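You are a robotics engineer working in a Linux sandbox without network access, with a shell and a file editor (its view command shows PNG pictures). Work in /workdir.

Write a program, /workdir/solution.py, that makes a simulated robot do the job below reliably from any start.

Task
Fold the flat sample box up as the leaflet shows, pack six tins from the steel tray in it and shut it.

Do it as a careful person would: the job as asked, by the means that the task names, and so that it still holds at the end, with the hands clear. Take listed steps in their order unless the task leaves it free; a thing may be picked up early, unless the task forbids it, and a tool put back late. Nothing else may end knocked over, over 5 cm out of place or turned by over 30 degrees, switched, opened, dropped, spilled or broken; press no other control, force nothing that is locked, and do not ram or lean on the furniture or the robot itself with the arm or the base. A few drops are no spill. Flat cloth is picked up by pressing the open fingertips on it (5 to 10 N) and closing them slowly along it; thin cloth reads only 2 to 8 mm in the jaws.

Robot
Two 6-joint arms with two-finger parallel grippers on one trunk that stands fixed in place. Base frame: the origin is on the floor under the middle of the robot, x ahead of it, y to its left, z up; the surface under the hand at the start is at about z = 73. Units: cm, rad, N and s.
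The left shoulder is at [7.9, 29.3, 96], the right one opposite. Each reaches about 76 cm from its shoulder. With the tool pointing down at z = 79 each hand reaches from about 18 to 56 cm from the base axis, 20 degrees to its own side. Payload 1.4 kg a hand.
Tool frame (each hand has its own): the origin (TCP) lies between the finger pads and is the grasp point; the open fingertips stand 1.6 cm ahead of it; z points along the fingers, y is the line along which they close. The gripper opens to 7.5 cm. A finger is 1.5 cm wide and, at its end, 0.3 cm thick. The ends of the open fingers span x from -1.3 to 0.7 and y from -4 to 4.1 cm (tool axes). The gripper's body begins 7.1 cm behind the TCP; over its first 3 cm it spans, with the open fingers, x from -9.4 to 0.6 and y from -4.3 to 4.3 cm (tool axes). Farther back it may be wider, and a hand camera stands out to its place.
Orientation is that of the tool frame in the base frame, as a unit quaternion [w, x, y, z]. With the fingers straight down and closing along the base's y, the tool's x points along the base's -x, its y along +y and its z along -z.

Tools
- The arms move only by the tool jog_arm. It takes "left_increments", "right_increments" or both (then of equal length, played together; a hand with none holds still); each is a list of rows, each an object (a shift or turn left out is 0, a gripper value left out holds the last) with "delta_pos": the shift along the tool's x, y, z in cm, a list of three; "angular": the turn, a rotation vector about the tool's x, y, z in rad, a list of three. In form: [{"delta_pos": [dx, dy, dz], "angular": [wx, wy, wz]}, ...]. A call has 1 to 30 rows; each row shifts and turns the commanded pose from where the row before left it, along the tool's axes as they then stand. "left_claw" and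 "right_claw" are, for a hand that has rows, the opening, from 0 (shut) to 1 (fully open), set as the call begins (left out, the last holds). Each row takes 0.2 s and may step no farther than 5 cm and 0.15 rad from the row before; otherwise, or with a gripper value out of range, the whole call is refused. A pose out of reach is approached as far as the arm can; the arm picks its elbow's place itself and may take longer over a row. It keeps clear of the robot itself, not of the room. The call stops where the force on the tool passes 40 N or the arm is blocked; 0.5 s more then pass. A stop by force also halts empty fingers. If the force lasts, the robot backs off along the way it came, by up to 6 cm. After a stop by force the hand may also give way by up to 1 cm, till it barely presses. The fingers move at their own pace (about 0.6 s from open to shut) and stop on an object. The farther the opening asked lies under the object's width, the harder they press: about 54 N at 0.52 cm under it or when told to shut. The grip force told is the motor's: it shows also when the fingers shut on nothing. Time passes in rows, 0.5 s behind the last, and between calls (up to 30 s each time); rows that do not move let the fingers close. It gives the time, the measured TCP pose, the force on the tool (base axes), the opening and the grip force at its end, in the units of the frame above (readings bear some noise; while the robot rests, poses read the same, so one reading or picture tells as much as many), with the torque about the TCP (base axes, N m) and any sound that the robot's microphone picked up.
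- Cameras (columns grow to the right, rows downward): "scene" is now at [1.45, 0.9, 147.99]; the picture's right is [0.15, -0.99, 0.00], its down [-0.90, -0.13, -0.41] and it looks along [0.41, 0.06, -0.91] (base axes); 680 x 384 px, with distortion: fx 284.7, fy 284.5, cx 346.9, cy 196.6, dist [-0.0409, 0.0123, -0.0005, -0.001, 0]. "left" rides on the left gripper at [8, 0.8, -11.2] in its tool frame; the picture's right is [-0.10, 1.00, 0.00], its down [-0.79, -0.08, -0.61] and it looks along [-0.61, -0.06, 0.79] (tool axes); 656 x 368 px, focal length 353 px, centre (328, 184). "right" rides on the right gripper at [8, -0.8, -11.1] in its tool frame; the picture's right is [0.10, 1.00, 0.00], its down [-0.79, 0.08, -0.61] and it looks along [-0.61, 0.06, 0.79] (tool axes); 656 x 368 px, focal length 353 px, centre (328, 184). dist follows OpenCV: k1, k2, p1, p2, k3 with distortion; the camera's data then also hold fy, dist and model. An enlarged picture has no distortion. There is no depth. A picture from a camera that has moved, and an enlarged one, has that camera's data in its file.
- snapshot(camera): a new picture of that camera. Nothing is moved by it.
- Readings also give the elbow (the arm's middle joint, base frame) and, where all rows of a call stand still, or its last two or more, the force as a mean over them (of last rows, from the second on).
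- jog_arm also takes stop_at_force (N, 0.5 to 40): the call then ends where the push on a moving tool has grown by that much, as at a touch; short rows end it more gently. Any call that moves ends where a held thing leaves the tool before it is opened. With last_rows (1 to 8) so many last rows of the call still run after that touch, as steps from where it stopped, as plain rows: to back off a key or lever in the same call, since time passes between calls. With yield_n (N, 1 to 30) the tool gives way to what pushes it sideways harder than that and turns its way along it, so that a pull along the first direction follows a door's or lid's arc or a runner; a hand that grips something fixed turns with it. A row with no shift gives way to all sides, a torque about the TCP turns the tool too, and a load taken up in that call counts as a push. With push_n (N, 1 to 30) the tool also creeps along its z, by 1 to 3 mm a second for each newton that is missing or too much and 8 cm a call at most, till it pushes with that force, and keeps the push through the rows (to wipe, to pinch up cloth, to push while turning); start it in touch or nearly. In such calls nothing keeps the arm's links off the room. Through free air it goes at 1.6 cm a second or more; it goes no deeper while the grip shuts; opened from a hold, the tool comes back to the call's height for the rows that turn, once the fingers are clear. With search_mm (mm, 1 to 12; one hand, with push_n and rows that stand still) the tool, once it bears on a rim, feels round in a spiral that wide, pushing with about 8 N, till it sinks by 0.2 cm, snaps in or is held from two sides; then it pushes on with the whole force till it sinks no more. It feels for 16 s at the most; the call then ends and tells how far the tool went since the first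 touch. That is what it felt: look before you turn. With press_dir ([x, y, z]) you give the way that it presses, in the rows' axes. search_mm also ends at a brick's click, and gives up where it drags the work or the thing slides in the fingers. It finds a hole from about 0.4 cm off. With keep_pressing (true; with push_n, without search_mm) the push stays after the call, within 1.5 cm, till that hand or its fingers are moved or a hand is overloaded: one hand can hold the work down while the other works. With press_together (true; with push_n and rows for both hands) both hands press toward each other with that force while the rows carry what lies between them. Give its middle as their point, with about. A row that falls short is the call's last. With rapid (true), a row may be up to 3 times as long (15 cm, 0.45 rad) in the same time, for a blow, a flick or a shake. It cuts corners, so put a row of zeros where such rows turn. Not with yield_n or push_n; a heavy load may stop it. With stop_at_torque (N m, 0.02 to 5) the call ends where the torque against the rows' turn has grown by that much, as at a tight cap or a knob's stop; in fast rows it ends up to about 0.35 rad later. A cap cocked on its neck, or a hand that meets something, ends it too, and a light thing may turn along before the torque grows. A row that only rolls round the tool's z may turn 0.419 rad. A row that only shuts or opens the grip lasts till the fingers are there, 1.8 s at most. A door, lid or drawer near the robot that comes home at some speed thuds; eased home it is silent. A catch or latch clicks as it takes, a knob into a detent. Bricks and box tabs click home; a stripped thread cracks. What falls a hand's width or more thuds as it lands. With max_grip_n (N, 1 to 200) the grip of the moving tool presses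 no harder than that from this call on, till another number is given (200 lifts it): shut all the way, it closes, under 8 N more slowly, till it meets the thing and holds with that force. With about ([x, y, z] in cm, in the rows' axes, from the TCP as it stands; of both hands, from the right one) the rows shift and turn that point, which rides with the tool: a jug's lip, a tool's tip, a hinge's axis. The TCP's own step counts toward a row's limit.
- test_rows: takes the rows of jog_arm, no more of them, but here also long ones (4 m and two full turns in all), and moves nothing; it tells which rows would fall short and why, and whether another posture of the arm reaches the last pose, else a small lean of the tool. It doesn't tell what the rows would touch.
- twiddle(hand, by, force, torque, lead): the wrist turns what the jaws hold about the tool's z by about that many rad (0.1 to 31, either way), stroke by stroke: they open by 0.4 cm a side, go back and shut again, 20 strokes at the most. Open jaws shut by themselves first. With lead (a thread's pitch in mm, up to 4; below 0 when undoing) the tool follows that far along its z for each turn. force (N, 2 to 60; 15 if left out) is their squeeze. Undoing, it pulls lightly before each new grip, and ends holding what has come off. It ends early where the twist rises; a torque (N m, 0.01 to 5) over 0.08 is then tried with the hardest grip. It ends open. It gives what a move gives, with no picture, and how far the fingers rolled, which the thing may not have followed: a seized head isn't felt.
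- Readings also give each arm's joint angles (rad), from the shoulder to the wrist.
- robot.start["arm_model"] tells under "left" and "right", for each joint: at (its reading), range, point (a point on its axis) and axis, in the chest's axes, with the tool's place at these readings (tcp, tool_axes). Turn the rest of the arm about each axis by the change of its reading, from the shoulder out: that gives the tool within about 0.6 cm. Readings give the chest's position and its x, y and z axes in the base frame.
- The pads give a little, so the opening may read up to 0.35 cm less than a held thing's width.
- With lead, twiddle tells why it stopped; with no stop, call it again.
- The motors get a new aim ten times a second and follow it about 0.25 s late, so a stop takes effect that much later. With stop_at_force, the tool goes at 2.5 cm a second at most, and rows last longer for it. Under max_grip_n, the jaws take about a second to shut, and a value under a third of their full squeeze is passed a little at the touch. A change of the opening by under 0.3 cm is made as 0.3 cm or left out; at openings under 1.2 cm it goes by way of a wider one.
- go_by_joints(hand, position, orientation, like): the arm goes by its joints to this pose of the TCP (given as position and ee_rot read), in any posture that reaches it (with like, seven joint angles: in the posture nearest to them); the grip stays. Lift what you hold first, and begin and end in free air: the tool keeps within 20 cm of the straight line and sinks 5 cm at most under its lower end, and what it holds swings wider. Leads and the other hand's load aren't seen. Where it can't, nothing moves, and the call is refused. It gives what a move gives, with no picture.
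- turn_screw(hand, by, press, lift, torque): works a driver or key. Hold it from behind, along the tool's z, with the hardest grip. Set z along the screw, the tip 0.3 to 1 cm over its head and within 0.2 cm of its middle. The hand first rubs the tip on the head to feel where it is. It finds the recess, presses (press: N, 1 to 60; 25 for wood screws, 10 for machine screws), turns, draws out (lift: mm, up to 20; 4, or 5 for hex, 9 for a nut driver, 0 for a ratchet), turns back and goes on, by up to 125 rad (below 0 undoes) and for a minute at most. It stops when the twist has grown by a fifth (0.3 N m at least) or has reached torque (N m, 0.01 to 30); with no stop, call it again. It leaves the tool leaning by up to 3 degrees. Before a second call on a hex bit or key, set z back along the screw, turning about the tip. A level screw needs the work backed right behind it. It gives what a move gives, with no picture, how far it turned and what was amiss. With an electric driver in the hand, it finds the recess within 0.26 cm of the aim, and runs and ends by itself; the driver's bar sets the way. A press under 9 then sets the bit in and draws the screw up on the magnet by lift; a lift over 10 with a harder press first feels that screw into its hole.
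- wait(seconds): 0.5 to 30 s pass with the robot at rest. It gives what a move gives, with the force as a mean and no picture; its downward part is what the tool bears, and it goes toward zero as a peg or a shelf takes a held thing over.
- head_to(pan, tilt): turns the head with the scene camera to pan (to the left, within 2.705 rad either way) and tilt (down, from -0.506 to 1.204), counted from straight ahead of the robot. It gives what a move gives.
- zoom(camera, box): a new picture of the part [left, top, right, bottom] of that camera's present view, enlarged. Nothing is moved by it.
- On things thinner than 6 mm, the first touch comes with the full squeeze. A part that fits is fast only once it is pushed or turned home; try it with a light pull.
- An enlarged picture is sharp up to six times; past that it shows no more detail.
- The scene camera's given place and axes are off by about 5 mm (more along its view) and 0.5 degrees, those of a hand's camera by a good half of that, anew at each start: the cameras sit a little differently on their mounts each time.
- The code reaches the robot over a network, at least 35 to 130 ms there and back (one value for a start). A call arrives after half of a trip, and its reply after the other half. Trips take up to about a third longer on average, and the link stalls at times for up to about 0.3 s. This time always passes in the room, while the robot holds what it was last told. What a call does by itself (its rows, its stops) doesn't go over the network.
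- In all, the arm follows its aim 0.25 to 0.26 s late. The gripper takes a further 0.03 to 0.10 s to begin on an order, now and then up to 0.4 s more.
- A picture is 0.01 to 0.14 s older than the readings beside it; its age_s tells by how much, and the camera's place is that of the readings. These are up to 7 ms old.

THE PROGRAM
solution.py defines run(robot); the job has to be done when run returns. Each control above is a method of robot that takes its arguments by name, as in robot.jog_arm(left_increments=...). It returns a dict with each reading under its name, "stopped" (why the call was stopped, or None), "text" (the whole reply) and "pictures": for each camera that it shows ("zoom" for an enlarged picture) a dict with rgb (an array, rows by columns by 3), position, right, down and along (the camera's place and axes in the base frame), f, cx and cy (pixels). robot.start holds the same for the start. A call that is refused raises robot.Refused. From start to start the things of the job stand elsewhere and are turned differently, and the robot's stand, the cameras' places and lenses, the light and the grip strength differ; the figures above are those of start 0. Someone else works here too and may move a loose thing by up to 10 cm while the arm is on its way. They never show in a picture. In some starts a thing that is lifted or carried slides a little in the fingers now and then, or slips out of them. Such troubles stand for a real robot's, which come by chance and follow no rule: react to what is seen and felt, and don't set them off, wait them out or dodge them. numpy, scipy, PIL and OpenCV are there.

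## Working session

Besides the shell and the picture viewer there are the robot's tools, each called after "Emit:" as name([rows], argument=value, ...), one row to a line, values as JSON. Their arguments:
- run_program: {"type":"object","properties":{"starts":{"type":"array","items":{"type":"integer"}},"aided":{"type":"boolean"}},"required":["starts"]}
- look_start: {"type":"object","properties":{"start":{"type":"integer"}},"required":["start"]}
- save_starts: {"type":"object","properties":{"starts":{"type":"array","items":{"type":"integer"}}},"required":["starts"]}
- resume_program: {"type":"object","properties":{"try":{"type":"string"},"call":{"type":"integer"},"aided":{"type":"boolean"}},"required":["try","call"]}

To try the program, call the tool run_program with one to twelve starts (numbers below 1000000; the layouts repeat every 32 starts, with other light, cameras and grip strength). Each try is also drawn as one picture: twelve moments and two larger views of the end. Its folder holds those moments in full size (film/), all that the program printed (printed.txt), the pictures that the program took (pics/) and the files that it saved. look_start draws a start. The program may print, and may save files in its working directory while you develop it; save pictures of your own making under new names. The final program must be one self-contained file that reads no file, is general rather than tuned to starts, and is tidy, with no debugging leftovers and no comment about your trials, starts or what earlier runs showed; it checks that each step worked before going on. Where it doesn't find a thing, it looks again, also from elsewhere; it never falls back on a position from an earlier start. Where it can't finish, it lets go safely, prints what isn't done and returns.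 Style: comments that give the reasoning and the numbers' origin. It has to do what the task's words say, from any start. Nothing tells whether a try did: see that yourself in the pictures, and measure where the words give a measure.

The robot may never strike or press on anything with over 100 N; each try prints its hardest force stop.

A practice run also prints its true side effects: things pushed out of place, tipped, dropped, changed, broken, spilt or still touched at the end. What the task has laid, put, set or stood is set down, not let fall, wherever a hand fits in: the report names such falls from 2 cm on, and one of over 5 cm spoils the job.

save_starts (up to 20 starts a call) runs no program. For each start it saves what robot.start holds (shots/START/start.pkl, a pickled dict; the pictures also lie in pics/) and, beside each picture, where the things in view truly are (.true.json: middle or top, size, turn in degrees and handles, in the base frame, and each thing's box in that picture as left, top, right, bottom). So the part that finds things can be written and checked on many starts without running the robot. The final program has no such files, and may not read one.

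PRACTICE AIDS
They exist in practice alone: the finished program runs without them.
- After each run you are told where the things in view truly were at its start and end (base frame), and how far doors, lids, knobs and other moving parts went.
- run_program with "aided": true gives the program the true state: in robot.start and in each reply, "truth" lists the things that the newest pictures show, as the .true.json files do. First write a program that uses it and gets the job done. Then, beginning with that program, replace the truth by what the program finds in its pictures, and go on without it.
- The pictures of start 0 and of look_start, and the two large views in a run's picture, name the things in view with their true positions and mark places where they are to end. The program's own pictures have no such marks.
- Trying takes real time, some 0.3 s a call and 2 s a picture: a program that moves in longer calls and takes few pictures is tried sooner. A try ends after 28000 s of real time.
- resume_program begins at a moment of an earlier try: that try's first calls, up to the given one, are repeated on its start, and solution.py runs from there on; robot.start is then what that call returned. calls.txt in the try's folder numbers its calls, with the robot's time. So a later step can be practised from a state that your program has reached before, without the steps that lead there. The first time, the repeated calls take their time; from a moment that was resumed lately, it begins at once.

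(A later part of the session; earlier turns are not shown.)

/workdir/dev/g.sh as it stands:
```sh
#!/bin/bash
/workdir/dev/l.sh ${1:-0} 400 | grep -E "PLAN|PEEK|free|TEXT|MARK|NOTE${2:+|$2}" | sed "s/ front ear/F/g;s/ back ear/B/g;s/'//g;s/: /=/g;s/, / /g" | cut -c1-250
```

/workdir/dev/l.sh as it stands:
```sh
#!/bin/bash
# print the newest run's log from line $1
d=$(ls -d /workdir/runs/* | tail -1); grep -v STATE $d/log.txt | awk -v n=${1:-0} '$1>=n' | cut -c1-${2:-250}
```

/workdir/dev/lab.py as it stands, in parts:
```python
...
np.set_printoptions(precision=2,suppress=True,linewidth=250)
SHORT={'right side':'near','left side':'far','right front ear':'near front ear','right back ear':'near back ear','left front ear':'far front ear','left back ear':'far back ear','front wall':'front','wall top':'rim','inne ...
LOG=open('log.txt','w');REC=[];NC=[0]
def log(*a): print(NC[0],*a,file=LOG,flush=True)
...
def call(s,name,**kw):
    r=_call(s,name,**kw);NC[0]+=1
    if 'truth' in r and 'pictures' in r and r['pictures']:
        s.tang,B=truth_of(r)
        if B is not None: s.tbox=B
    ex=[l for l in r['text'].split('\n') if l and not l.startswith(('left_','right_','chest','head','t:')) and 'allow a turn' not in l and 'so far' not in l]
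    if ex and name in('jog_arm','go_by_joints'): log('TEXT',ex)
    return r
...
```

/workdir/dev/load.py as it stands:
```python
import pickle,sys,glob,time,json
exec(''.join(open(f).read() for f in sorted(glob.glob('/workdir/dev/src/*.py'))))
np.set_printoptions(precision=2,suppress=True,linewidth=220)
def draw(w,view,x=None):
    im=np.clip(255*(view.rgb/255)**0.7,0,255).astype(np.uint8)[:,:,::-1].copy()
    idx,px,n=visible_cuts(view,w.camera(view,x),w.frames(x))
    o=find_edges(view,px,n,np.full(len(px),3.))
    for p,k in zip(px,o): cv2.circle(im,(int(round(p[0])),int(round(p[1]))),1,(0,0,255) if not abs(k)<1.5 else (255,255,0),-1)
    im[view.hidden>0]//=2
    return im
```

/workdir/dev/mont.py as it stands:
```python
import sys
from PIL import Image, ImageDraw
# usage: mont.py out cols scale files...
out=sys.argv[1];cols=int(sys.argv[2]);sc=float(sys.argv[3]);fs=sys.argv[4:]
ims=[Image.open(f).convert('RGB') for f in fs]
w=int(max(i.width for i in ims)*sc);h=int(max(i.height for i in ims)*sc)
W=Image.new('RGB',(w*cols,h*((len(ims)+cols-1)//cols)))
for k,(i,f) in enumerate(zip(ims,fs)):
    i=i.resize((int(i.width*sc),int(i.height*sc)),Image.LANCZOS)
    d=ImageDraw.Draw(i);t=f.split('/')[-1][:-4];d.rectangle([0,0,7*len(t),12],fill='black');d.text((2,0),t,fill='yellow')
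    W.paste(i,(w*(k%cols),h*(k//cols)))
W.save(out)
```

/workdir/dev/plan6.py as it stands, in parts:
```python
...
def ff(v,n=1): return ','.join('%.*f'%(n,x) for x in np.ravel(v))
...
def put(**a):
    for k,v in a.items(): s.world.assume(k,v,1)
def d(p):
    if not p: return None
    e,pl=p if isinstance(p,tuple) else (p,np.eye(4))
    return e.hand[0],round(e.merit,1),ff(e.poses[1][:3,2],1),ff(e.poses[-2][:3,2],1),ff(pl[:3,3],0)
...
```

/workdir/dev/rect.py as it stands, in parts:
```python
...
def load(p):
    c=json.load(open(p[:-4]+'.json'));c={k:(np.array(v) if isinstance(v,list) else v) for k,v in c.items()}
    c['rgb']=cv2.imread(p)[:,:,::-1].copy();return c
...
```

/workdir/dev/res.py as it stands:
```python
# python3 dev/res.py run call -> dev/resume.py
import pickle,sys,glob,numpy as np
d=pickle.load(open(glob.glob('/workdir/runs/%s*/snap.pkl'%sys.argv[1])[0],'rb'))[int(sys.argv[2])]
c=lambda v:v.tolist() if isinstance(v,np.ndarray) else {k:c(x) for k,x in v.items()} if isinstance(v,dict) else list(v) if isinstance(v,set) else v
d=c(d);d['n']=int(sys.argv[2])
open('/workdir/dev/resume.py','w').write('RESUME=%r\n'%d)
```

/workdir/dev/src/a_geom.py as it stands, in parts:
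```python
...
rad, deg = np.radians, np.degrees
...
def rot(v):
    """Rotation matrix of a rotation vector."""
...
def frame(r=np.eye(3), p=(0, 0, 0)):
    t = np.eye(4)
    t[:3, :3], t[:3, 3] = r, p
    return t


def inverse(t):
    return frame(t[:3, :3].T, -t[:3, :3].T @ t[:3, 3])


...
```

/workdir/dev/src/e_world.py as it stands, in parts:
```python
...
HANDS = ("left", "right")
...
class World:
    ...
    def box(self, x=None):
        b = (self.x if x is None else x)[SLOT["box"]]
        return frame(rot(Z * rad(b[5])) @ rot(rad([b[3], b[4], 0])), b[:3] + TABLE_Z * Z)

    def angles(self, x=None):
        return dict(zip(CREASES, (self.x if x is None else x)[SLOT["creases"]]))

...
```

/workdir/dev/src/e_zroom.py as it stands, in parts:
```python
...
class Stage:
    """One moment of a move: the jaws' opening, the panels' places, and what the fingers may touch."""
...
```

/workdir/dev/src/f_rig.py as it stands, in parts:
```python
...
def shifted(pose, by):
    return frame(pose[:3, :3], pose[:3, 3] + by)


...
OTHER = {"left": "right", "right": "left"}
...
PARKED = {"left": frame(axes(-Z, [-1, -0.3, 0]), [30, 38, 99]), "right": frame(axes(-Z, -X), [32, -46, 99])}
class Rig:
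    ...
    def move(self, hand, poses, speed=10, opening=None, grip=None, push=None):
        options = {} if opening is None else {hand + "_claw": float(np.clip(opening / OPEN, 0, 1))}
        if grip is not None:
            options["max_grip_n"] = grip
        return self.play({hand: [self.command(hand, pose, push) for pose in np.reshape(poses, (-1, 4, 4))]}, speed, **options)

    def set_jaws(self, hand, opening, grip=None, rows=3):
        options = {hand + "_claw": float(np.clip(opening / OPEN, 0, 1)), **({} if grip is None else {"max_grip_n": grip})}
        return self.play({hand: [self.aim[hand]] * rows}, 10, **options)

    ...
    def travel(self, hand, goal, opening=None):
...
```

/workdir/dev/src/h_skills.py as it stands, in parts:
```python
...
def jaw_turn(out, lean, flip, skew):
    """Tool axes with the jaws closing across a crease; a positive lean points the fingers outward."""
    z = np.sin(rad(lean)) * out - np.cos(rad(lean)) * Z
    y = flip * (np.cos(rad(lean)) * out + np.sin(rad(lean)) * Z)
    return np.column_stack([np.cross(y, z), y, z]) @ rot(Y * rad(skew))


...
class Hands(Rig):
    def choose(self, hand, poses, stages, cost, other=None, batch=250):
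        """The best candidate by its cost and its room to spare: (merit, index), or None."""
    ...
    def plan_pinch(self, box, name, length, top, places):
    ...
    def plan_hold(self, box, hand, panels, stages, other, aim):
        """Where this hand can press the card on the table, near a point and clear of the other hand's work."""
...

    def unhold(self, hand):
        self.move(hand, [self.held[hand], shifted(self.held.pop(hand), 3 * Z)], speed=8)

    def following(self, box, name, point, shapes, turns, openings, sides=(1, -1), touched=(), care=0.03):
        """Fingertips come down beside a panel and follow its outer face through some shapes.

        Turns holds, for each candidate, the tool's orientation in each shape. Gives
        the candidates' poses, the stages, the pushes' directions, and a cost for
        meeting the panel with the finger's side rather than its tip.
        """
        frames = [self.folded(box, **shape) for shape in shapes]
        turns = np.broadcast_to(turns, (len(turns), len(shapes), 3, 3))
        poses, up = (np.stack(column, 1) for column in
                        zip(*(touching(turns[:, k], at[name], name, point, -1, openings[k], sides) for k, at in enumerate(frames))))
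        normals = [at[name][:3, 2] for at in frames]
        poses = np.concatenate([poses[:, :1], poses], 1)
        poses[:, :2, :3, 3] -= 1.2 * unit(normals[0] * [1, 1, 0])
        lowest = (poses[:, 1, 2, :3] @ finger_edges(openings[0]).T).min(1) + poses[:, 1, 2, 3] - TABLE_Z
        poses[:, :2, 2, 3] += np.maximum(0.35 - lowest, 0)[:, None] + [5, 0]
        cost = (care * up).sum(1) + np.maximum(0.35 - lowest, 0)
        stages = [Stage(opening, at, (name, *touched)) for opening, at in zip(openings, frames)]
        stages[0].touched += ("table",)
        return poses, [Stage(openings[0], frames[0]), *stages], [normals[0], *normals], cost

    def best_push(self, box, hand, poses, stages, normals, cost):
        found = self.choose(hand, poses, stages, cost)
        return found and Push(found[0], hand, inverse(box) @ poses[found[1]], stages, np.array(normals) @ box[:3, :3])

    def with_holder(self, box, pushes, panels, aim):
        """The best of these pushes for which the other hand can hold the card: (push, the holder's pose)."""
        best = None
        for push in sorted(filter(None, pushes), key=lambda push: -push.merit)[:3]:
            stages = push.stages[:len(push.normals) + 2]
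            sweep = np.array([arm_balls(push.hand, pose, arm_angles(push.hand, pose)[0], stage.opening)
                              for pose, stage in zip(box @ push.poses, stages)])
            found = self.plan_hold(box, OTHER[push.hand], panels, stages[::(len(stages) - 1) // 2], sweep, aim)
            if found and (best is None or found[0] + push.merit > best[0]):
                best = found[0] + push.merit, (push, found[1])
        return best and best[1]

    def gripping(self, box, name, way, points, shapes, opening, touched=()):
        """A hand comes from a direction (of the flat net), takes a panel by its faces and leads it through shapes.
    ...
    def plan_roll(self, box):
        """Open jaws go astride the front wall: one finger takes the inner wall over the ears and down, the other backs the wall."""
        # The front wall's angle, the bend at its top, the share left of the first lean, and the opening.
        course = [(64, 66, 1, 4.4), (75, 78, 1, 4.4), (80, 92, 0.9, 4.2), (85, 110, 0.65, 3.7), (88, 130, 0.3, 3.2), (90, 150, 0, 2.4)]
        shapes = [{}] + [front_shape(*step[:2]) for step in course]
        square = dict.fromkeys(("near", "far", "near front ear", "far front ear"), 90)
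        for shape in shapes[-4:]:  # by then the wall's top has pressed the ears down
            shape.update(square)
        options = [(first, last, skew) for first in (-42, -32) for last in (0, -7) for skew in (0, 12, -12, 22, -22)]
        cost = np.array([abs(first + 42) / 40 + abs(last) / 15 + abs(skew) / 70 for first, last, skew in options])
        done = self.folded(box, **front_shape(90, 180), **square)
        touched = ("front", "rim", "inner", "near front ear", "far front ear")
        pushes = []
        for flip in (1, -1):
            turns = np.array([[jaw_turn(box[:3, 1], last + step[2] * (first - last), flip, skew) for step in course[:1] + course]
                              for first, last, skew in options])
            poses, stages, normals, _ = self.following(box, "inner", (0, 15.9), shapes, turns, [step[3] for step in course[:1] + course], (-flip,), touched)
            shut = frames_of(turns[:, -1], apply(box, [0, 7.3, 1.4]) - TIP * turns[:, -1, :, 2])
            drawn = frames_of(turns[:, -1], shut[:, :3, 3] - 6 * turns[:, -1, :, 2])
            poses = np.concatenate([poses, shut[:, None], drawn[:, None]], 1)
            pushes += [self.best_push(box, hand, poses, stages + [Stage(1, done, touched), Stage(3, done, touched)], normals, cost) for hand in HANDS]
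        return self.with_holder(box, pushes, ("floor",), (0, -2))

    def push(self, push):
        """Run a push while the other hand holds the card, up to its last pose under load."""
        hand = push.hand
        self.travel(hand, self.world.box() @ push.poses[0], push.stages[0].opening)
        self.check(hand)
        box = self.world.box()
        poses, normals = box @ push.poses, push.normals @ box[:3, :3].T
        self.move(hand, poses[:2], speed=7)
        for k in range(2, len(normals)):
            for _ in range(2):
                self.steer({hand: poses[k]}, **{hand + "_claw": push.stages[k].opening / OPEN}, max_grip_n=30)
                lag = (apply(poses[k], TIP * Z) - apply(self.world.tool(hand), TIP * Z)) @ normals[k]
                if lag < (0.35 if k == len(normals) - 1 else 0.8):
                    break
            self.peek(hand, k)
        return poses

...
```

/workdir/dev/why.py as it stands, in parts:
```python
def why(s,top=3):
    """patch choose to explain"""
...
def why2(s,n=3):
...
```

```bash
cd /workdir; dev/g.sh 337; tail -5 runs/041_start10/printed.txt
```

```text
337 PLAN rim (right -2.7 1 -12 np.float64(1.8) -2,7,1,6,7,10,14,7,21,22,7,31,30,7,42)
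353 PEEK 39.6,-23.9,3.0 {inner=14.2 rim=21.8 nearF=81.6 farF=78.1 near=79.8 far=84.5 nearB=82.4}
356 LOOK free True 50/54 box 39.1,-23.9,-0.0,0.0,0.0,3.2 true 39.6,-24.6,3.0 {rim=(8 7.2) inner=(4 3.3) far=(85 84.5) farF=(78 78.1) farB=(77 None) near=(80 79.8) nearF=(82 81.6) nearB=(83 None)}
356 PLAN rim (right -2.7 1 -12 np.float64(1.7) 2,7,11,12,7,28,22,7,41,32,6,54,42,6,67)
365 PEEK 39.6,-25.5,3.0 {inner=18.7 rim=34.1 nearF=81.4 farF=78.0 near=79.8 far=84.5 nearB=82.2}
368 LOOK free True 49/53 box 39.1,-25.0,-0.0,0.0,0.0,2.8 true 39.5,-25.7,3.0 {rim=(13 12.7) inner=(4 3.8) far=(85 84.5) farF=(78 78.0) farB=(77 None) near=(80 79.8) nearF=(82 81.4) nearB=(83 None)}
368 MARK rim
368 PLAN scoop left -0.6 0.00,-0.57,-0.82 -1.00,0.00,-0.00 0.00,-0.57,-0.82 hold -0.6,-4.8,1.9 0.00,-0.00,-1.00
380 PEEK 39.5,-25.6,3.0 {inner=14.6 rim=29.9 nearB=82.2 farB=76.4 near=79.8 far=84.5}
382 PEEK 39.5,-25.6,3.0 {inner=16.6 rim=35.8 nearB=82.2 front=25.7 farB=76.4 near=79.8 nearF=81.4}
384 PEEK 39.5,-25.6,3.0 {inner=13.2 rim=30.1 nearB=82.2 front=46.9 farB=76.4 near=79.8 nearF=81.4}
386 PEEK 39.5,-25.6,3.0 {inner=13.2 rim=30.1 nearB=82.2 front=66.6 farB=76.4 near=78.8 nearF=83.5}
388 PEEK 39.5,-25.6,3.0 {inner=12.8 rim=28.8 nearB=82.2 front=87.6 farB=76.4 nearF=90.4 farF=89.5}
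390 LOOK free True 51/57 box 38.9,-25.4,0.0,0.0,-0.0,3.1 true 39.5,-25.6,3.0 {front=(42 41.7) rim=(16 16.2) inner=(6 6.4) far=(80 80.6) farF=(78 None) farB=(77 76.4) near=(78 78.1) nearF=(82 None) nearB=(82 82.1)}
391 MARK scooped
391 PLAN bend right 0.4 0.00,-0.43,-0.90 -1.00,0.00,-0.00 0.00,-0.03,-1.00 hold 0.0,0.0,0.0 0.00,0.00,1.00
397 PEEK 39.6,-25.6,3.0 {inner=6.3 rim=16.2 front=41.6 nearF=81.9 farF=78.4 near=78.1 far=80.6 nearB=82.1}
399 PEEK 39.4,-25.4,2.0 {inner=19.5 rim=86.2 front=38.1 nearF=81.6 farF=78.2 near=78.1 far=80.6 nearB=82.1}
403 LOOK free True 33/34 box 38.7,-25.1,-0.0,0.0,0.0,3.2 true 39.4,-25.5,3.0 {front=(37 37.4) rim=(43 42.5) inner=(8 7.6) far=(80 80.6) farF=(78 78.1) farB=(77 None) near=(78 78.1) nearF=(82 81.6) nearB=(82 82.1)}
403 MARK bent
403 PLAN roll left -0.9 0.37,-0.62,-0.69 -0.93,-0.25,-0.28 0.37,-0.11,-0.92 hold 0.3,-4.8,2.0 0.23,0.12,-0.97
409 MARK held
414 PEEK 39.4,-25.5,3.0 {rim=49.4 inner=7.9 front=64.9 nearB=82.1 farB=76.4 nearF=82.6 farF=83.1}
416 PEEK 39.4,-25.5,3.0 {rim=55.7 inner=8.7 front=79.3 nearF=88.2 nearB=82.1 farB=76.4 farF=87.0}
418 PEEK 39.4,-25.5,3.0 {rim=57.3 inner=10.0 front=88.5 nearF=101.6 nearB=82.1 farB=76.4 farF=98.9}
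421 PEEK 39.4,-25.5,3.0 {rim=55.7 inner=34.2 front=91.7 nearF=107.8 nearB=82.1 farB=76.4 farF=103.2}
423 PEEK 39.4,-25.5,3.0 {rim=49.0 inner=49.8 front=91.4 nearF=106.3 nearB=82.1 farB=76.4 farF=101.8}
425 PEEK 39.4,-25.5,3.0 {inner=76.3 front=88.3 rim=83.3 nearF=89.4 nearB=82.1 farF=89.4 farB=76.4}
425 MARK rolled
427 PEEK 39.4,-25.3,3.0 {inner=75.0 front=88.5 rim=86.4 nearF=89.5 farF=89.5 nearB=82.1 farB=76.4}
429 PEEK 39.2,-25.3,3.0 {front=89.8 inner=107.0 rim=73.3 nearF=89.6 nearB=82.0 farF=89.6 farB=76.2}
431 PEEK 39.1,-25.1,3.0 {front=89.7 inner=105.9 rim=72.9 nearF=89.6 farF=89.6 farB=76.2 nearB=82.0}
433 LOOK free True 16/24 box 38.5,-25.2,-0.0,-0.0,0.0,3.3 true 39.1,-25.1,3.0 {front=(90 89.7) rim=(73 72.9) inner=(106 105.9) far=(81 None) farF=(90 89.6) farB=(77 76.2) near=(78 None) nearF=(90 89.6) nearB=(82 82.0)}
433 MARK locked
436 LOOK free True 127/134 box 38.2,-25.0,-0.0,0.0,-0.0,4.4 true 39.1,-25.1,3.0 {front=(90 None) rim=(73 None) inner=(106 None) far=(81 None) farF=(90 None) farB=(77 76.2) near=(88 88.5) nearF=(90 None) nearB=(82 82.0)}
436 MARK end
```

```bash
cd /workdir; grep -il -E "click|sound" runs/041_start10/*.txt; sed -n 420,432p runs/041_start10/calls.txt | cut -c1-250; dev/l.sh 409 170 | grep -v -E "LOOK|PEEK"; ls runs/041_start10 runs/041_start10/pics | tail -22
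```

```text
420 591.2 s jog_arm
421 591.3 s snapshot
422 592.4 s jog_arm
423 592.5 s snapshot
424 593.5 s jog_arm
425 593.6 s snapshot
426 595.1 s jog_arm
427 595.2 s snapshot
428 597.2 s jog_arm
429 597.3 s snapshot
430 598.8 s jog_arm
431 598.9 s snapshot
432 600.3 s jog_arm
409 r tip 0.1,-4.7,0.2 z 0.22,0.11,-0.97 e 1.1,0.5,0.9 F 2,-1,23 M 0.01,0.17,-0.02 w 0.0 16
409 MARK held
410 l tip -0.0,15.4,9.8 z 0.37,-0.62,-0.69 e 0.1,0.2,-0.0 F 0,-1,2 M 0.12,-0.02,-0.03 w 4.45 0
412 l tip 0.0,15.4,4.9 z 0.37,-0.62,-0.69 e 0.0,0.2,0.0 F -1,2,3 M 0.07,-0.00,0.06 w 4.45 0
413 l tip 0.0,10.1,5.9 z 0.38,-0.62,-0.69 e 0.1,0.3,0.0 F -5,7,2 M -0.00,-0.02,-0.06 w 4.42 0
415 l tip 0.0,8.0,5.5 z 0.37,-0.62,-0.69 e 0.1,0.1,0.2 F -2,5,3 M -0.03,-0.02,-0.09 w 4.42 0
417 l tip -0.1,6.8,5.2 z 0.37,-0.59,-0.72 e 0.2,-0.1,0.7 F -2,6,4 M -0.08,-0.03,-0.05 w 4.13 0
419 l tip -0.1,6.2,4.6 z 0.37,-0.47,-0.80 e 0.2,-0.5,1.4 F -5,14,16 M -0.23,0.13,-0.09 w 3.74 0
420 l tip -0.0,6.2,4.3 z 0.37,-0.47,-0.80 e 0.2,-0.8,1.8 F -4,11,22 M -0.10,0.17,-0.13 w 3.78 2
422 l tip -0.1,6.3,4.1 z 0.37,-0.29,-0.88 e 0.2,-1.0,2.5 F -4,9,28 M -0.28,0.25,-0.11 w 3.23 4
424 l tip 0.1,7.1,2.9 z 0.40,-0.09,-0.91 e 0.3,-0.7,2.6 F -1,3,13 M -0.30,0.03,-0.00 w 2.5 2
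425 MARK rolled
426 r tip 0.5,-4.6,3.4 z 0.23,0.12,-0.97 e -0.3,-0.1,-0.0 F 2,0,-2 M -0.00,-0.07,-0.01 w 0.0 17
428 l tip -0.1,7.6,1.3 z 0.38,-0.11,-0.92 e -0.1,0.3,-0.1 F -3,4,-1 M 0.06,-0.07,-0.03 w 0.86 55
430 l tip -0.2,7.6,1.2 z 0.38,-0.11,-0.92 e -0.1,0.4,-0.3 F 3,-7,-1 M 0.10,-0.05,-0.01 w 3.04 0
432 l tip -2.3,8.1,6.7 z 0.38,-0.12,-0.92 e -0.1,0.1,-0.2 F 4,-9,-1 M -0.02,-0.01,-0.05 w 3.04 0
433 MARK locked
434 l tip -4.4,63.8,24.2 z -0.00,0.00,-1.00 e 0.5,0.2,-0.2 F 5,2,2 M 0.03,-0.02,0.03 w 3.04 0
435 r tip -8.1,-20.4,24.4 z -0.00,0.01,-1.00 e -0.3,-0.1,-0.0 F 0,0,-2 M 0.02,-0.04,-0.02 w 0.0 17
436 MARK end
465_left.json
465_left.png
467_left.json
467_left.png
469_left.json
469_left.png
472_left.json
472_left.png
474_left.json
474_left.png
477_left.json
477_left.png
479_left.json
479_left.png
481_left.json
481_left.png
483_left.json
483_left.png
485_left.json
485_left.png
488_scene.json
488_scene.png
```

View /workdir/runs/041_start10/film.png

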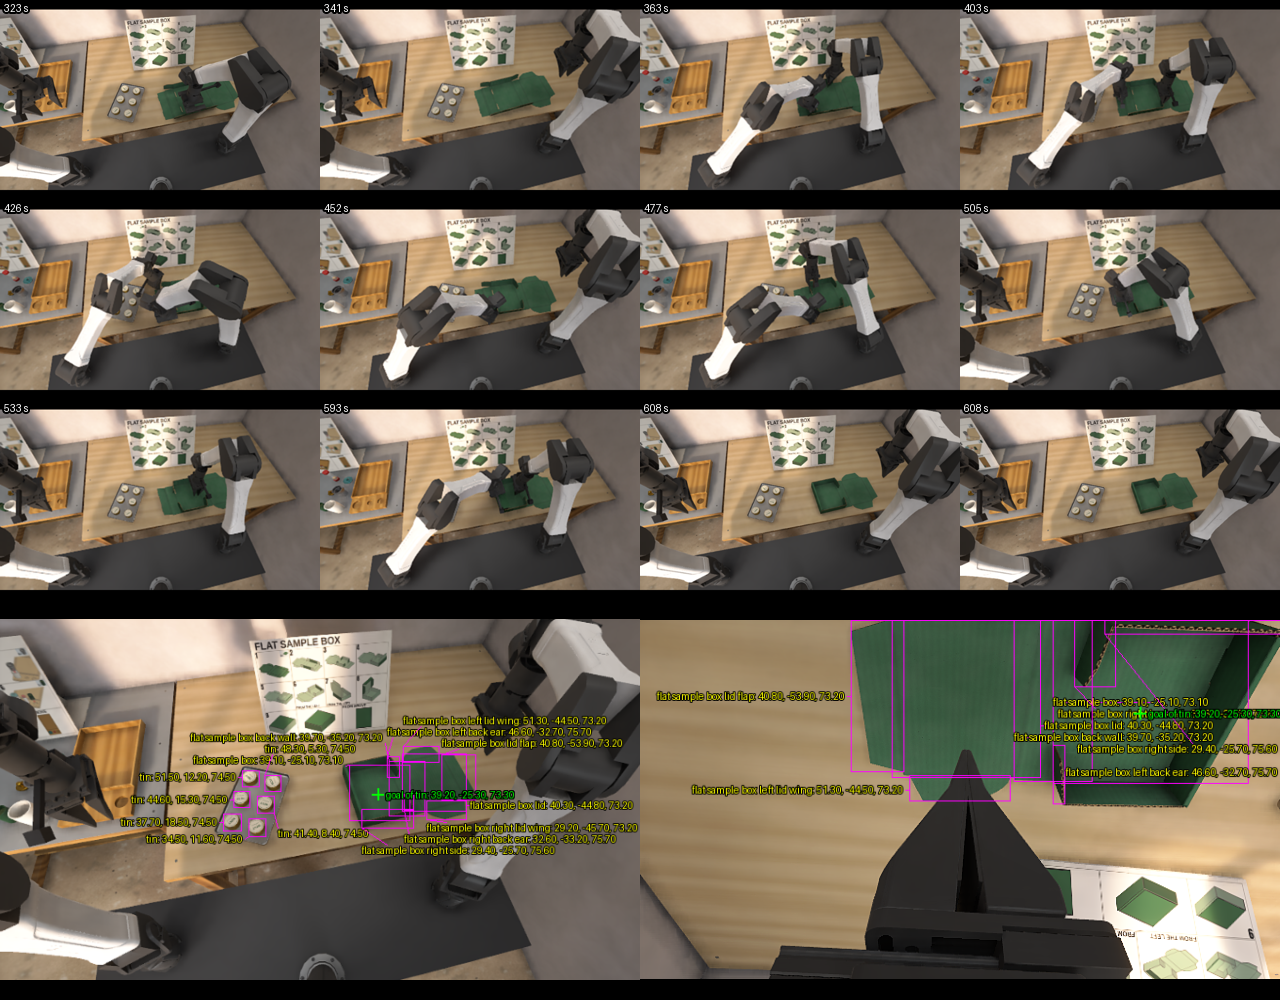

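```bash
cd /workdir
python3 - <<'EOF'
import pickle
R=pickle.load(open('/workdir/runs/041_start10/rec.pkl','rb'))
ks=set()
for a,r in R: ks|=set(r)
print(ks)
for a,r in R[-8:]: print({k:v for k,v in r.items() if not k.startswith(('left','right','chest','head'))})
EOF
cat runs/041_start10/pics/479_left.json | head -c 600; python3 dev/mont.py /tmp/m.png 2 1 runs/041_start10/pics/479_left.png runs/041_start10/pics/481_left.png runs/041_start10/pics/483_left.png runs/041_start10/pics/485_left.png
```

```text
{'left_position', 'left_elbow', 'left_gripper_force', 'left_wrist_force', 'right_joint angles', 'right_position', 'right_gripper_force', 'right_grip_width', 'right_wrist_force', 'stops so far', 'chest axes', 'right_moment', 'right_ee_rot', 'chest position', 'head pan, tilt', "left joints allow a turn about the tool's z of", 'left_moment', 'left_mean force', 'stopped', 'left_joint angles', 'left_grip_width', 'left_ee_rot', "right joints allow a turn about the tool's z of", 'right_elbow', 't', 'right_mean force'}
{'stopped': None, 't': 592.4, 'stops so far': '1, the hardest at 42 N'}
{'stopped': None, 't': 593.5, 'stops so far': '1, the hardest at 42 N'}
{'stopped': None, 't': 595.1, 'stops so far': '1, the hardest at 42 N'}
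{'stopped': None, 't': 597.2, 'stops so far': '1, the hardest at 42 N'}
{'stopped': None, 't': 598.8, 'stops so far': '1, the hardest at 42 N'}
{'stopped': None, 't': 600.3, 'stops so far': '1, the hardest at 42 N'}
{'stopped': None, 't': 605.2, 'stops so far': '1, the hardest at 42 N'}
{'stopped': None, 't': 607.4, 'stops so far': '1, the hardest at 42 N'}
{"position": [25.66, -18.51, 83.09], "right": [0.0491, 0.9924, -0.1132], "down": [0.4461, 0.0796, 0.8914], "along": [0.8936, -0.0942, -0.4389], "f": 352.8, "cx": 328.0, "cy": 184.0, "age_s": 0.1}
```

View /tmp/m.png

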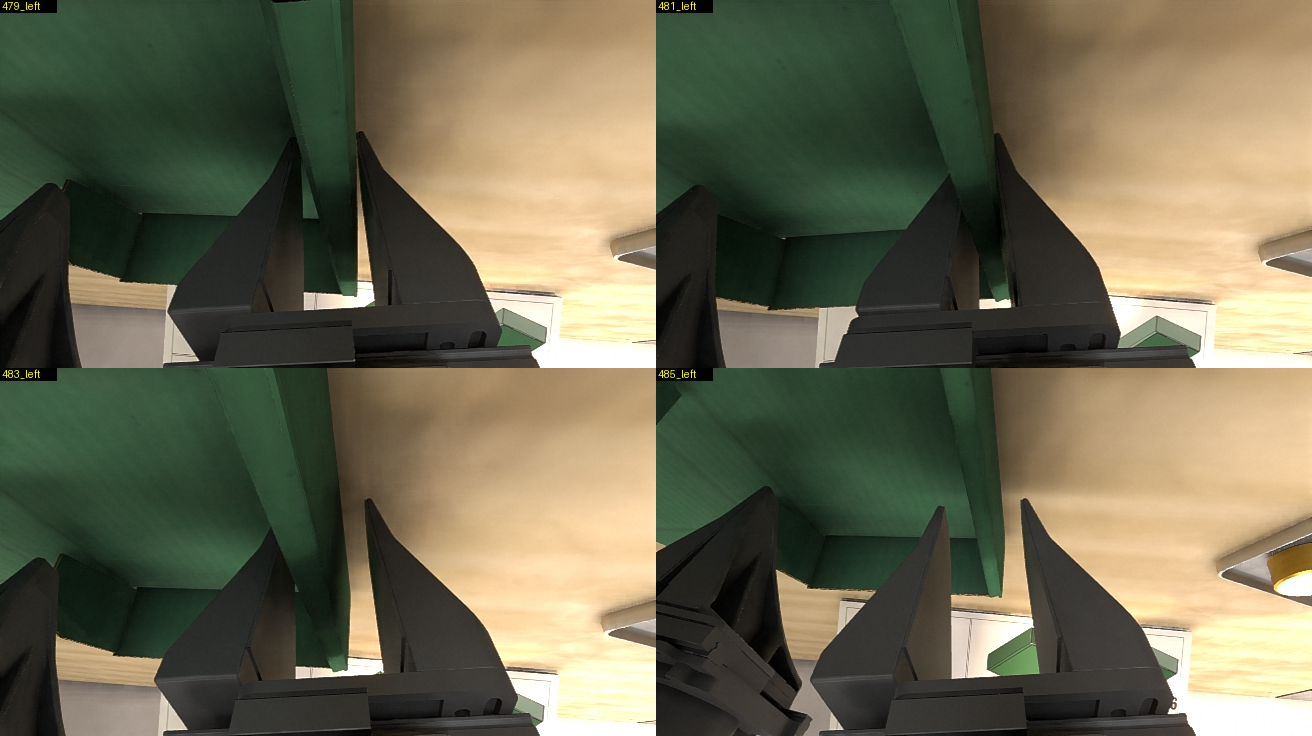

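```bash
cd /workdir; python3 - <<'EOF'
p='/workdir/dev/src/h_skills.py';s=open(p).read()
s=s.replace('''        poses[:, :2, 2, 3] += np.maximum(0.35 - lowest, 0)[:, None] + [5, 0]
''','''        poses[:, :2, 2, 3] += np.maximum(0.35 - lowest, 0)[:, None] + [2, 0]
        poses[:, 0, :3, 3] -= 3.5 * poses[:, 0, :3, 2]
''')
s=s.replace('''    def push(self, push):''','''    def plan_lift(self, box):
        """One hand lifts the flat lid by its standing flap, so that a finger can get under it afterwards."""
        flap = self.world.angles()["flap"]
        shapes = [{}] + [{"back": back, "lid": min(back, 11), "flap": flap - min(back, 9)} for back in (0, 8, 18, 29, 40, 26)]
        plans = self.gripping(box, "flap", -Y, dict.fromkeys((1, -1), (0, -30.3)), shapes + [{"back": 13}], 3.0)
        return self.with_holder(box, plans, ("floor",), (0, 0))

    def plan_close(self, box, course, stays):
        """Shut fingers push the lid's outer face through a course of the back wall's and the lid's angles."""
        shapes = [{}] + [{"back": back, "lid": lid} for back, lid in course]
        shares = np.interp([0] + [back + lid for back, lid in course], (100, 170), (0, 1))
        options = [(first, last, flip, skew) for first in (45, 35) for last in (0, 15, 30) for flip in (1, -1) for skew in (0, 15, -15, 30, -30)]
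        turns = np.array([[jaw_turn(box[:3, 1], first + share * (last - first), flip, skew) for share in shares]
                          for first, last, flip, skew in options])
        poses, stages, normals, cost = self.following(box, "lid", (0, -24.5), shapes, turns, [0] * len(shapes), touched=("flap",), care=0.01)
        cost += np.array([abs(skew) / 70 + (45 - first) / 30 + last / 100 for first, last, _, skew in options])
        pushes = [self.best_push(box, hand, poses, stages, normals[:stays], cost) for hand in HANDS]
        return self.with_holder(box, pushes, ("floor",), (0, 0))

    def push(self, push):''')
open(p,'w').write(s)
p='/workdir/dev/lab.py';s=open(p).read()
s=s.replace("if ex and name in('jog_arm','go_by_joints'): log('TEXT',ex)","if ex and (name in('jog_arm','go_by_joints') or 'sound' in r['text'] or 'click' in r['text']): log('TEXT',ex)")
open(p,'w').write(s)
EOF
python3 dev/res.py 041 436
cat > dev/plan7.py <<'EOF'
from plan6 import *
print({k:round(v) for k,v in s.world.angles().items()})
B=s.world.box()
for n,L,pl in (('near wing',4.14,(-21.3,-19.5,-23)),('far wing',4.14,(-21.3,-19.5,-23)),('flap',4.2,(0,3,-3))):
    for r in (0,17,35,70):
        put(**{n:r});p=s.plan_pinch(B,n,L,172,pl);print(n,r,p and (p.hand,p.along,p.flip,p.skew,round(p.back,1),ff(p.states,1)))
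    put(**{n:94})
put(flap=98)
for x,y,yaw in ((39,-25,3),(40,-18,3),(40,-12,0)):
    B=frame(rot(Z*rad(yaw)),[x,y,73]);put(back=0)
    print(x,y,'lift',d(s.plan_lift(B)));put(back=15)
    print('close',d(s.plan_close(B,[(30,10),(50,10),(70,10),(88,12),(90,30),(90,50),(90,65),(90,78),(90,90)],7)))
EOF
python3 dev/plan7.py
```

```text
{'front': 90, 'rim': 73, 'inner': 106, 'back': 0, 'lid': 0, 'flap': 0, 'far': 81, 'far front ear': 90, 'far back ear': 77, 'far wing': 0, 'near': 88, 'near front ear': 90, 'near back ear': 82, 'near wing': 0}
near wing 0 ('right', -21.3, -1, 0, np.float64(3.0), '-2.3,7.1,0.0,5.8,7.1,11.3,13.8,6.9,25.1,21.9,6.7,38.9,30.0,6.4,52.4')
near wing 17 ('right', -19.5, -1, 0, np.float64(2.9), '2.0,6.9,17.0,12.0,6.5,39.7,22.0,6.1,57.6,32.0,5.5,75.9,42.0,4.7,94.4')
near wing 35 ('right', -21.3, -1, 0, np.float64(3.5), '2.0,6.9,35.0,2.0,4.0,86.0,30.0,4.0,104.0,30.0,3.2,120.0')
near wing 70 ('right', -21.3, -1, 0, 5.0, '2.0,6.5,70.0,2.0,5.5,86.0,40.0,5.5,110.0,40.0,4.0,130.0,37.6,3.3,140.5,34.2,2.8,151.0,26.8,2.3,161.5,13.6,1.9,172.0')
far wing 0 ('right', -21.3, 1, 0, np.float64(3.0), '-2.3,7.1,0.0,5.8,7.1,11.3,13.8,6.9,25.1,21.9,6.7,38.9,30.0,6.4,52.4')
far wing 17 ('right', -21.3, 1, 0, np.float64(2.9), '2.0,6.9,17.0,12.0,6.5,39.7,22.0,6.1,57.6,32.0,5.5,75.9,42.0,4.7,94.4')
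far wing 35 ('right', -21.3, 1, 0, np.float64(3.5), '2.0,6.9,35.0,2.0,4.0,86.0,30.0,4.0,104.0,30.0,3.2,120.0')
far wing 70 ('right', -21.3, 1, 0, 5.0, '2.0,6.5,70.0,2.0,5.5,86.0,40.0,5.5,110.0,40.0,4.0,130.0,37.6,3.3,140.5,34.2,2.8,151.0,26.8,2.3,161.5,13.6,1.9,172.0')
flap 0 ('right', -3, -1, 0, np.float64(2.9), '-2.3,7.1,0.0,5.8,7.1,11.1,13.8,6.9,24.8,21.9,6.7,38.3,30.0,6.4,51.7')
flap 17 ('right', -3, -1, 0, np.float64(2.9), '2.0,6.9,17.0,12.0,6.6,39.3,22.0,6.1,57.0,32.0,5.5,74.8,42.0,4.8,92.9')
flap 35 ('right', -3, -1, 0, np.float64(3.5), '2.0,6.9,35.0,2.0,4.0,86.0,30.0,4.0,104.0,30.0,3.1,120.0')
flap 70 ('right', -3, -1, 0, 5.1, '2.0,6.5,70.0,2.0,5.6,86.0,40.0,5.6,110.0,40.0,4.1,130.0,37.6,3.4,140.5,34.3,2.8,151.0,26.9,2.3,161.5,13.6,1.9,172.0')
39 -25 lift ('r', np.float64(0.4), '-0.0,-0.1,-1.0', '0.0,-0.4,-0.9', '-3,-2,2')
close None
40 -18 lift ('r', np.float64(0.5), '-0.0,-0.1,-1.0', '0.0,-0.4,-0.9', '-3,3,2')
close None
40 -12 lift ('r', np.float64(0.5), '0.0,-0.1,-1.0', '0.0,-0.4,-0.9', '-3,3,2')
close None
```

```bash
cd /workdir; cat > dev/plan7.py <<'EOF'
from plan6 import *
put(**{'near wing':94,'far wing':94,'far':88});put(flap=98,back=15)
why2(s,2)
B=frame(rot(Z*rad(3)),[39,-25,73])
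print('close',d(s.plan_close(B,[(30,10),(50,10),(70,10),(88,12),(90,30),(90,50),(90,65),(90,78),(90,90)],7)))
EOF
python3 dev/plan7.py
```

```text
left reachable 0 min cost all 0.06 result None
right reachable 9 min cost all 0.06 result (np.float64(0.22763415400330522), np.int64(4))
   4 0.53 [ 0.47  0.64 -0.61] [-0.88  0.31 -0.35] [1.2 1.1 1.  1.2 1.9 2.8 3.1 3.4 3.6 3.5 2. ] 2 [(0.96, 'lid', [8.1, -12.4, 0.0]), (2.32, 'near wing', [8.1, -12.4, 0.0])]
   32 0.65 [ 0.23  0.57 -0.79] [-0.97  0.1  -0.21] [1.2 2.1 3.9 3.6 1.3 4.1 5.3 6.2 6.  3.4 2. ] 0 [(1.22, 'flap', [0.5, 1.4, 1.0]), (1.37, 'lid', [0.5, 1.4, 1.0])]
close None
```

```bash
cd /workdir; python3 - <<'EOF'
p='/workdir/dev/src/h_skills.py';s=open(p).read()
s=s.replace('''    def unhold(self, hand):
        self.move(hand, [self.held[hand], shifted(self.held.pop(hand), 3 * Z)], speed=8)
''','''    def unhold(self, hand):
        self.move(hand, [self.held[hand], shifted(self.held.pop(hand), 3 * Z)], speed=8)

    def plan_clamp(self, box, hand, stages, other):
        """Where this hand can grip the finished front wall from above, clear of the other hand's work."""
        options = [(along, flip, skew) for along in (0, 3, -3, 6, -6) for flip in (1, -1) for skew in (0, 20, -20, 35, -35, 48, -48)]
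        grips = box @ np.array([frame(jaw_turn(Y, 0, flip, skew), [along, 7.3, 3.9]) for along, flip, skew in options])
        poses = np.repeat(grips[:, None], len(stages) + 2, 1)
        poses[:, [0, -1], :3, 3] -= 4.5 * grips[:, None, :3, 2]
        wall = ("front", "rim", "inner", "near front ear", "far front ear")
        found = self.choose(hand, poses, [Stage(2.8, stage.frames, wall) for stage in stages[:1] + stages + stages[-1:]],
                            np.array([abs(skew) / 100 for *_, skew in options]), other)
        return found and (found[0], inverse(box) @ grips[found[1]])

    def clamp(self, hand, place):
        self.travel(hand, self.world.box() @ place @ frame(p=-4.5 * Z), 2.8)
        self.check(hand)
        self.held[hand] = self.world.box() @ place
        self.move(hand, self.held[hand], speed=7)
        self.set_jaws(hand, 0, 45, rows=5)

    def unclamp(self, hand):
        self.set_jaws(hand, 2.8, rows=2)
        self.move(hand, self.held.pop(hand) @ frame(p=-4.5 * Z), speed=8)
''')
s=s.replace('''            found = self.plan_hold(box, OTHER[push.hand], panels, stages[::(len(stages) - 1) // 2], sweep, aim)
''','''            some = stages[:1] + stages[::-2][::-1]
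            found = self.plan_hold(box, OTHER[push.hand], panels, some, sweep, aim) if panels else self.plan_clamp(box, OTHER[push.hand], some, sweep)
''')
s=s.replace('''            stages = push.stages[:len(push.normals) + 2]
''','''            stages = push.stages[:stays]
''').replace('def with_holder(self, box, pushes, panels, aim):','def with_holder(self, box, pushes, panels=(), aim=(0, 0), stays=None):')
s=s.replace('''        return self.with_holder(box, plans, ("floor",), (0, 0))

    def plan_close''','''        return self.with_holder(box, plans)

    def plan_close''')
s=s.replace('''normals[:stays], cost) for hand in HANDS]
        return self.with_holder(box, pushes, ("floor",), (0, 0))''','''normals, cost) for hand in HANDS]
        return self.with_holder(box, pushes, stays=stays)''')
s=s.replace('''    def push(self, push):
        """Run a push while the other hand holds the card, up to its last pose under load."""''','''    def push(self, push, alone=None):
        """Run a push up to its last pose under load. The other hand holds the card, if need be only till the step alone."""''')
s=s.replace('''        for k in range(2, len(normals)):
            for _ in range(2):''','''        for k in range(2, len(normals)):
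            if k == alone:
                self.unclamp(OTHER[hand])
                self.travel(OTHER[hand], PARKED[OTHER[hand]])
            for _ in range(2):''')
open(p,'w').write(s)
EOF
cat > dev/plan7.py <<'EOF'
from plan6 import *
put(**{'near wing':94,'far wing':94,'far':88});put(flap=98,back=15)
for x,y,yaw in ((39,-25,3),(40,-18,3),(40,-12,0),(44,-12,0)):
    B=frame(rot(Z*rad(yaw)),[x,y,73]);put(back=0)
    print(x,y,'lift',d(s.plan_lift(B)));put(back=15)
    for st in (7,8,9):
      p=s.plan_close(B,[(30,10),(50,10),(70,10),(88,12),(90,30),(90,45),(90,60),(90,75),(90,90)],st);print('close',st,d(p),p and ff(p[1][:3,2],1))
EOF
python3 dev/plan7.py
```

```text
Traceback (most recent call last):
  File "/workdir/dev/plan7.py", line 5, in <module>
    print(x,y,'lift',d(s.plan_lift(B)));put(back=15)
                       ~~~~~~~~~~~^^^
  File "<string>", line 1317, in plan_lift
  File "<string>", line 1207, in with_holder
  File "<string>", line 1156, in plan_clamp
ValueError: operands could not be broadcast together with shapes (2,70,3) (70,1,3) (2,70,3) 
```

```bash
cd /workdir; python3 - <<'EOF'
p='/workdir/dev/src/h_skills.py';s=open(p).read()
s=s.replace('''        poses = np.repeat(grips[:, None], len(stages) + 2, 1)
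        poses[:, [0, -1], :3, 3] -= 4.5 * grips[:, None, :3, 2]
''','''        drawn = grips @ frame(p=-4.5 * Z)
        poses = np.stack([drawn, *[grips] * len(stages), drawn], 1)
''')
open(p,'w').write(s)
EOF
python3 dev/plan7.py
```

```text
39 -25 lift None
close 7 None None
close 8 None None
close 9 None None
40 -18 lift ('r', np.float64(0.5), '-0.0,-0.1,-1.0', '0.0,-0.4,-0.9', '-3,7,4')
close 7 None None
close 8 None None
close 9 None None
40 -12 lift ('r', np.float64(0.5), '0.0,-0.1,-1.0', '0.0,-0.4,-0.9', '-3,7,4')
close 7 None None
close 8 None None
close 9 None None
44 -12 lift ('r', np.float64(0.5), '0.0,-0.1,-1.0', '0.0,-0.4,-0.9', '-6,7,4')
close 7 None None
close 8 None None
close 9 None None
```

```bash
cd /workdir; cat > dev/plan7.py <<'EOF'
from plan6 import *
put(**{'near wing':94,'far wing':94,'far':88});put(flap=98,back=15)
why(s,2)
B=frame(rot(Z*rad(3)),[40,-15,73])
print('close',d(s.plan_close(B,[(30,10),(50,10),(70,10),(88,12),(90,30),(90,45),(90,60),(90,75),(90,90)],7)))
EOF
python3 dev/plan7.py
```

```text
left n 60 reachable 0 best room [-10.6  -10.09  -8.76  -7.43  -5.68  -3.84  -1.86  -0.56   0.05   0.02   0.02] q [ 1.32  1.57  0.24  1.83  2.2  -1.78]
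right ok (np.float64(0.5291227697499392), np.int64(2))
left n 70 reachable 20 best room [0.66 0.65 0.65 0.65 0.65 0.65 0.66] q [1.13 0.79 1.74 0.22 2.33 1.02]
    28 [ 1.2  1.3  1.3  1.3  1.3  0.  -0.5]
    56 [ 0.9  1.3  1.3  1.3  1.3  0.  -0.5]
close None
```

```bash
cd /workdir; ls shots/3 shots/3/pics; python3 dev/mont.py /tmp/m.png 3 0.75 $(for k in 0 3 6 10 13 18 21 27 30; do ls shots/$k/pics/*left.png; done)
```

```text
shots/3:
pics
start.pkl

shots/3/pics:
000_left.json
000_left.png
000_left.true.json
000_right.json
000_right.png
000_right.true.json
000_scene.json
000_scene.png
000_scene.true.json
```

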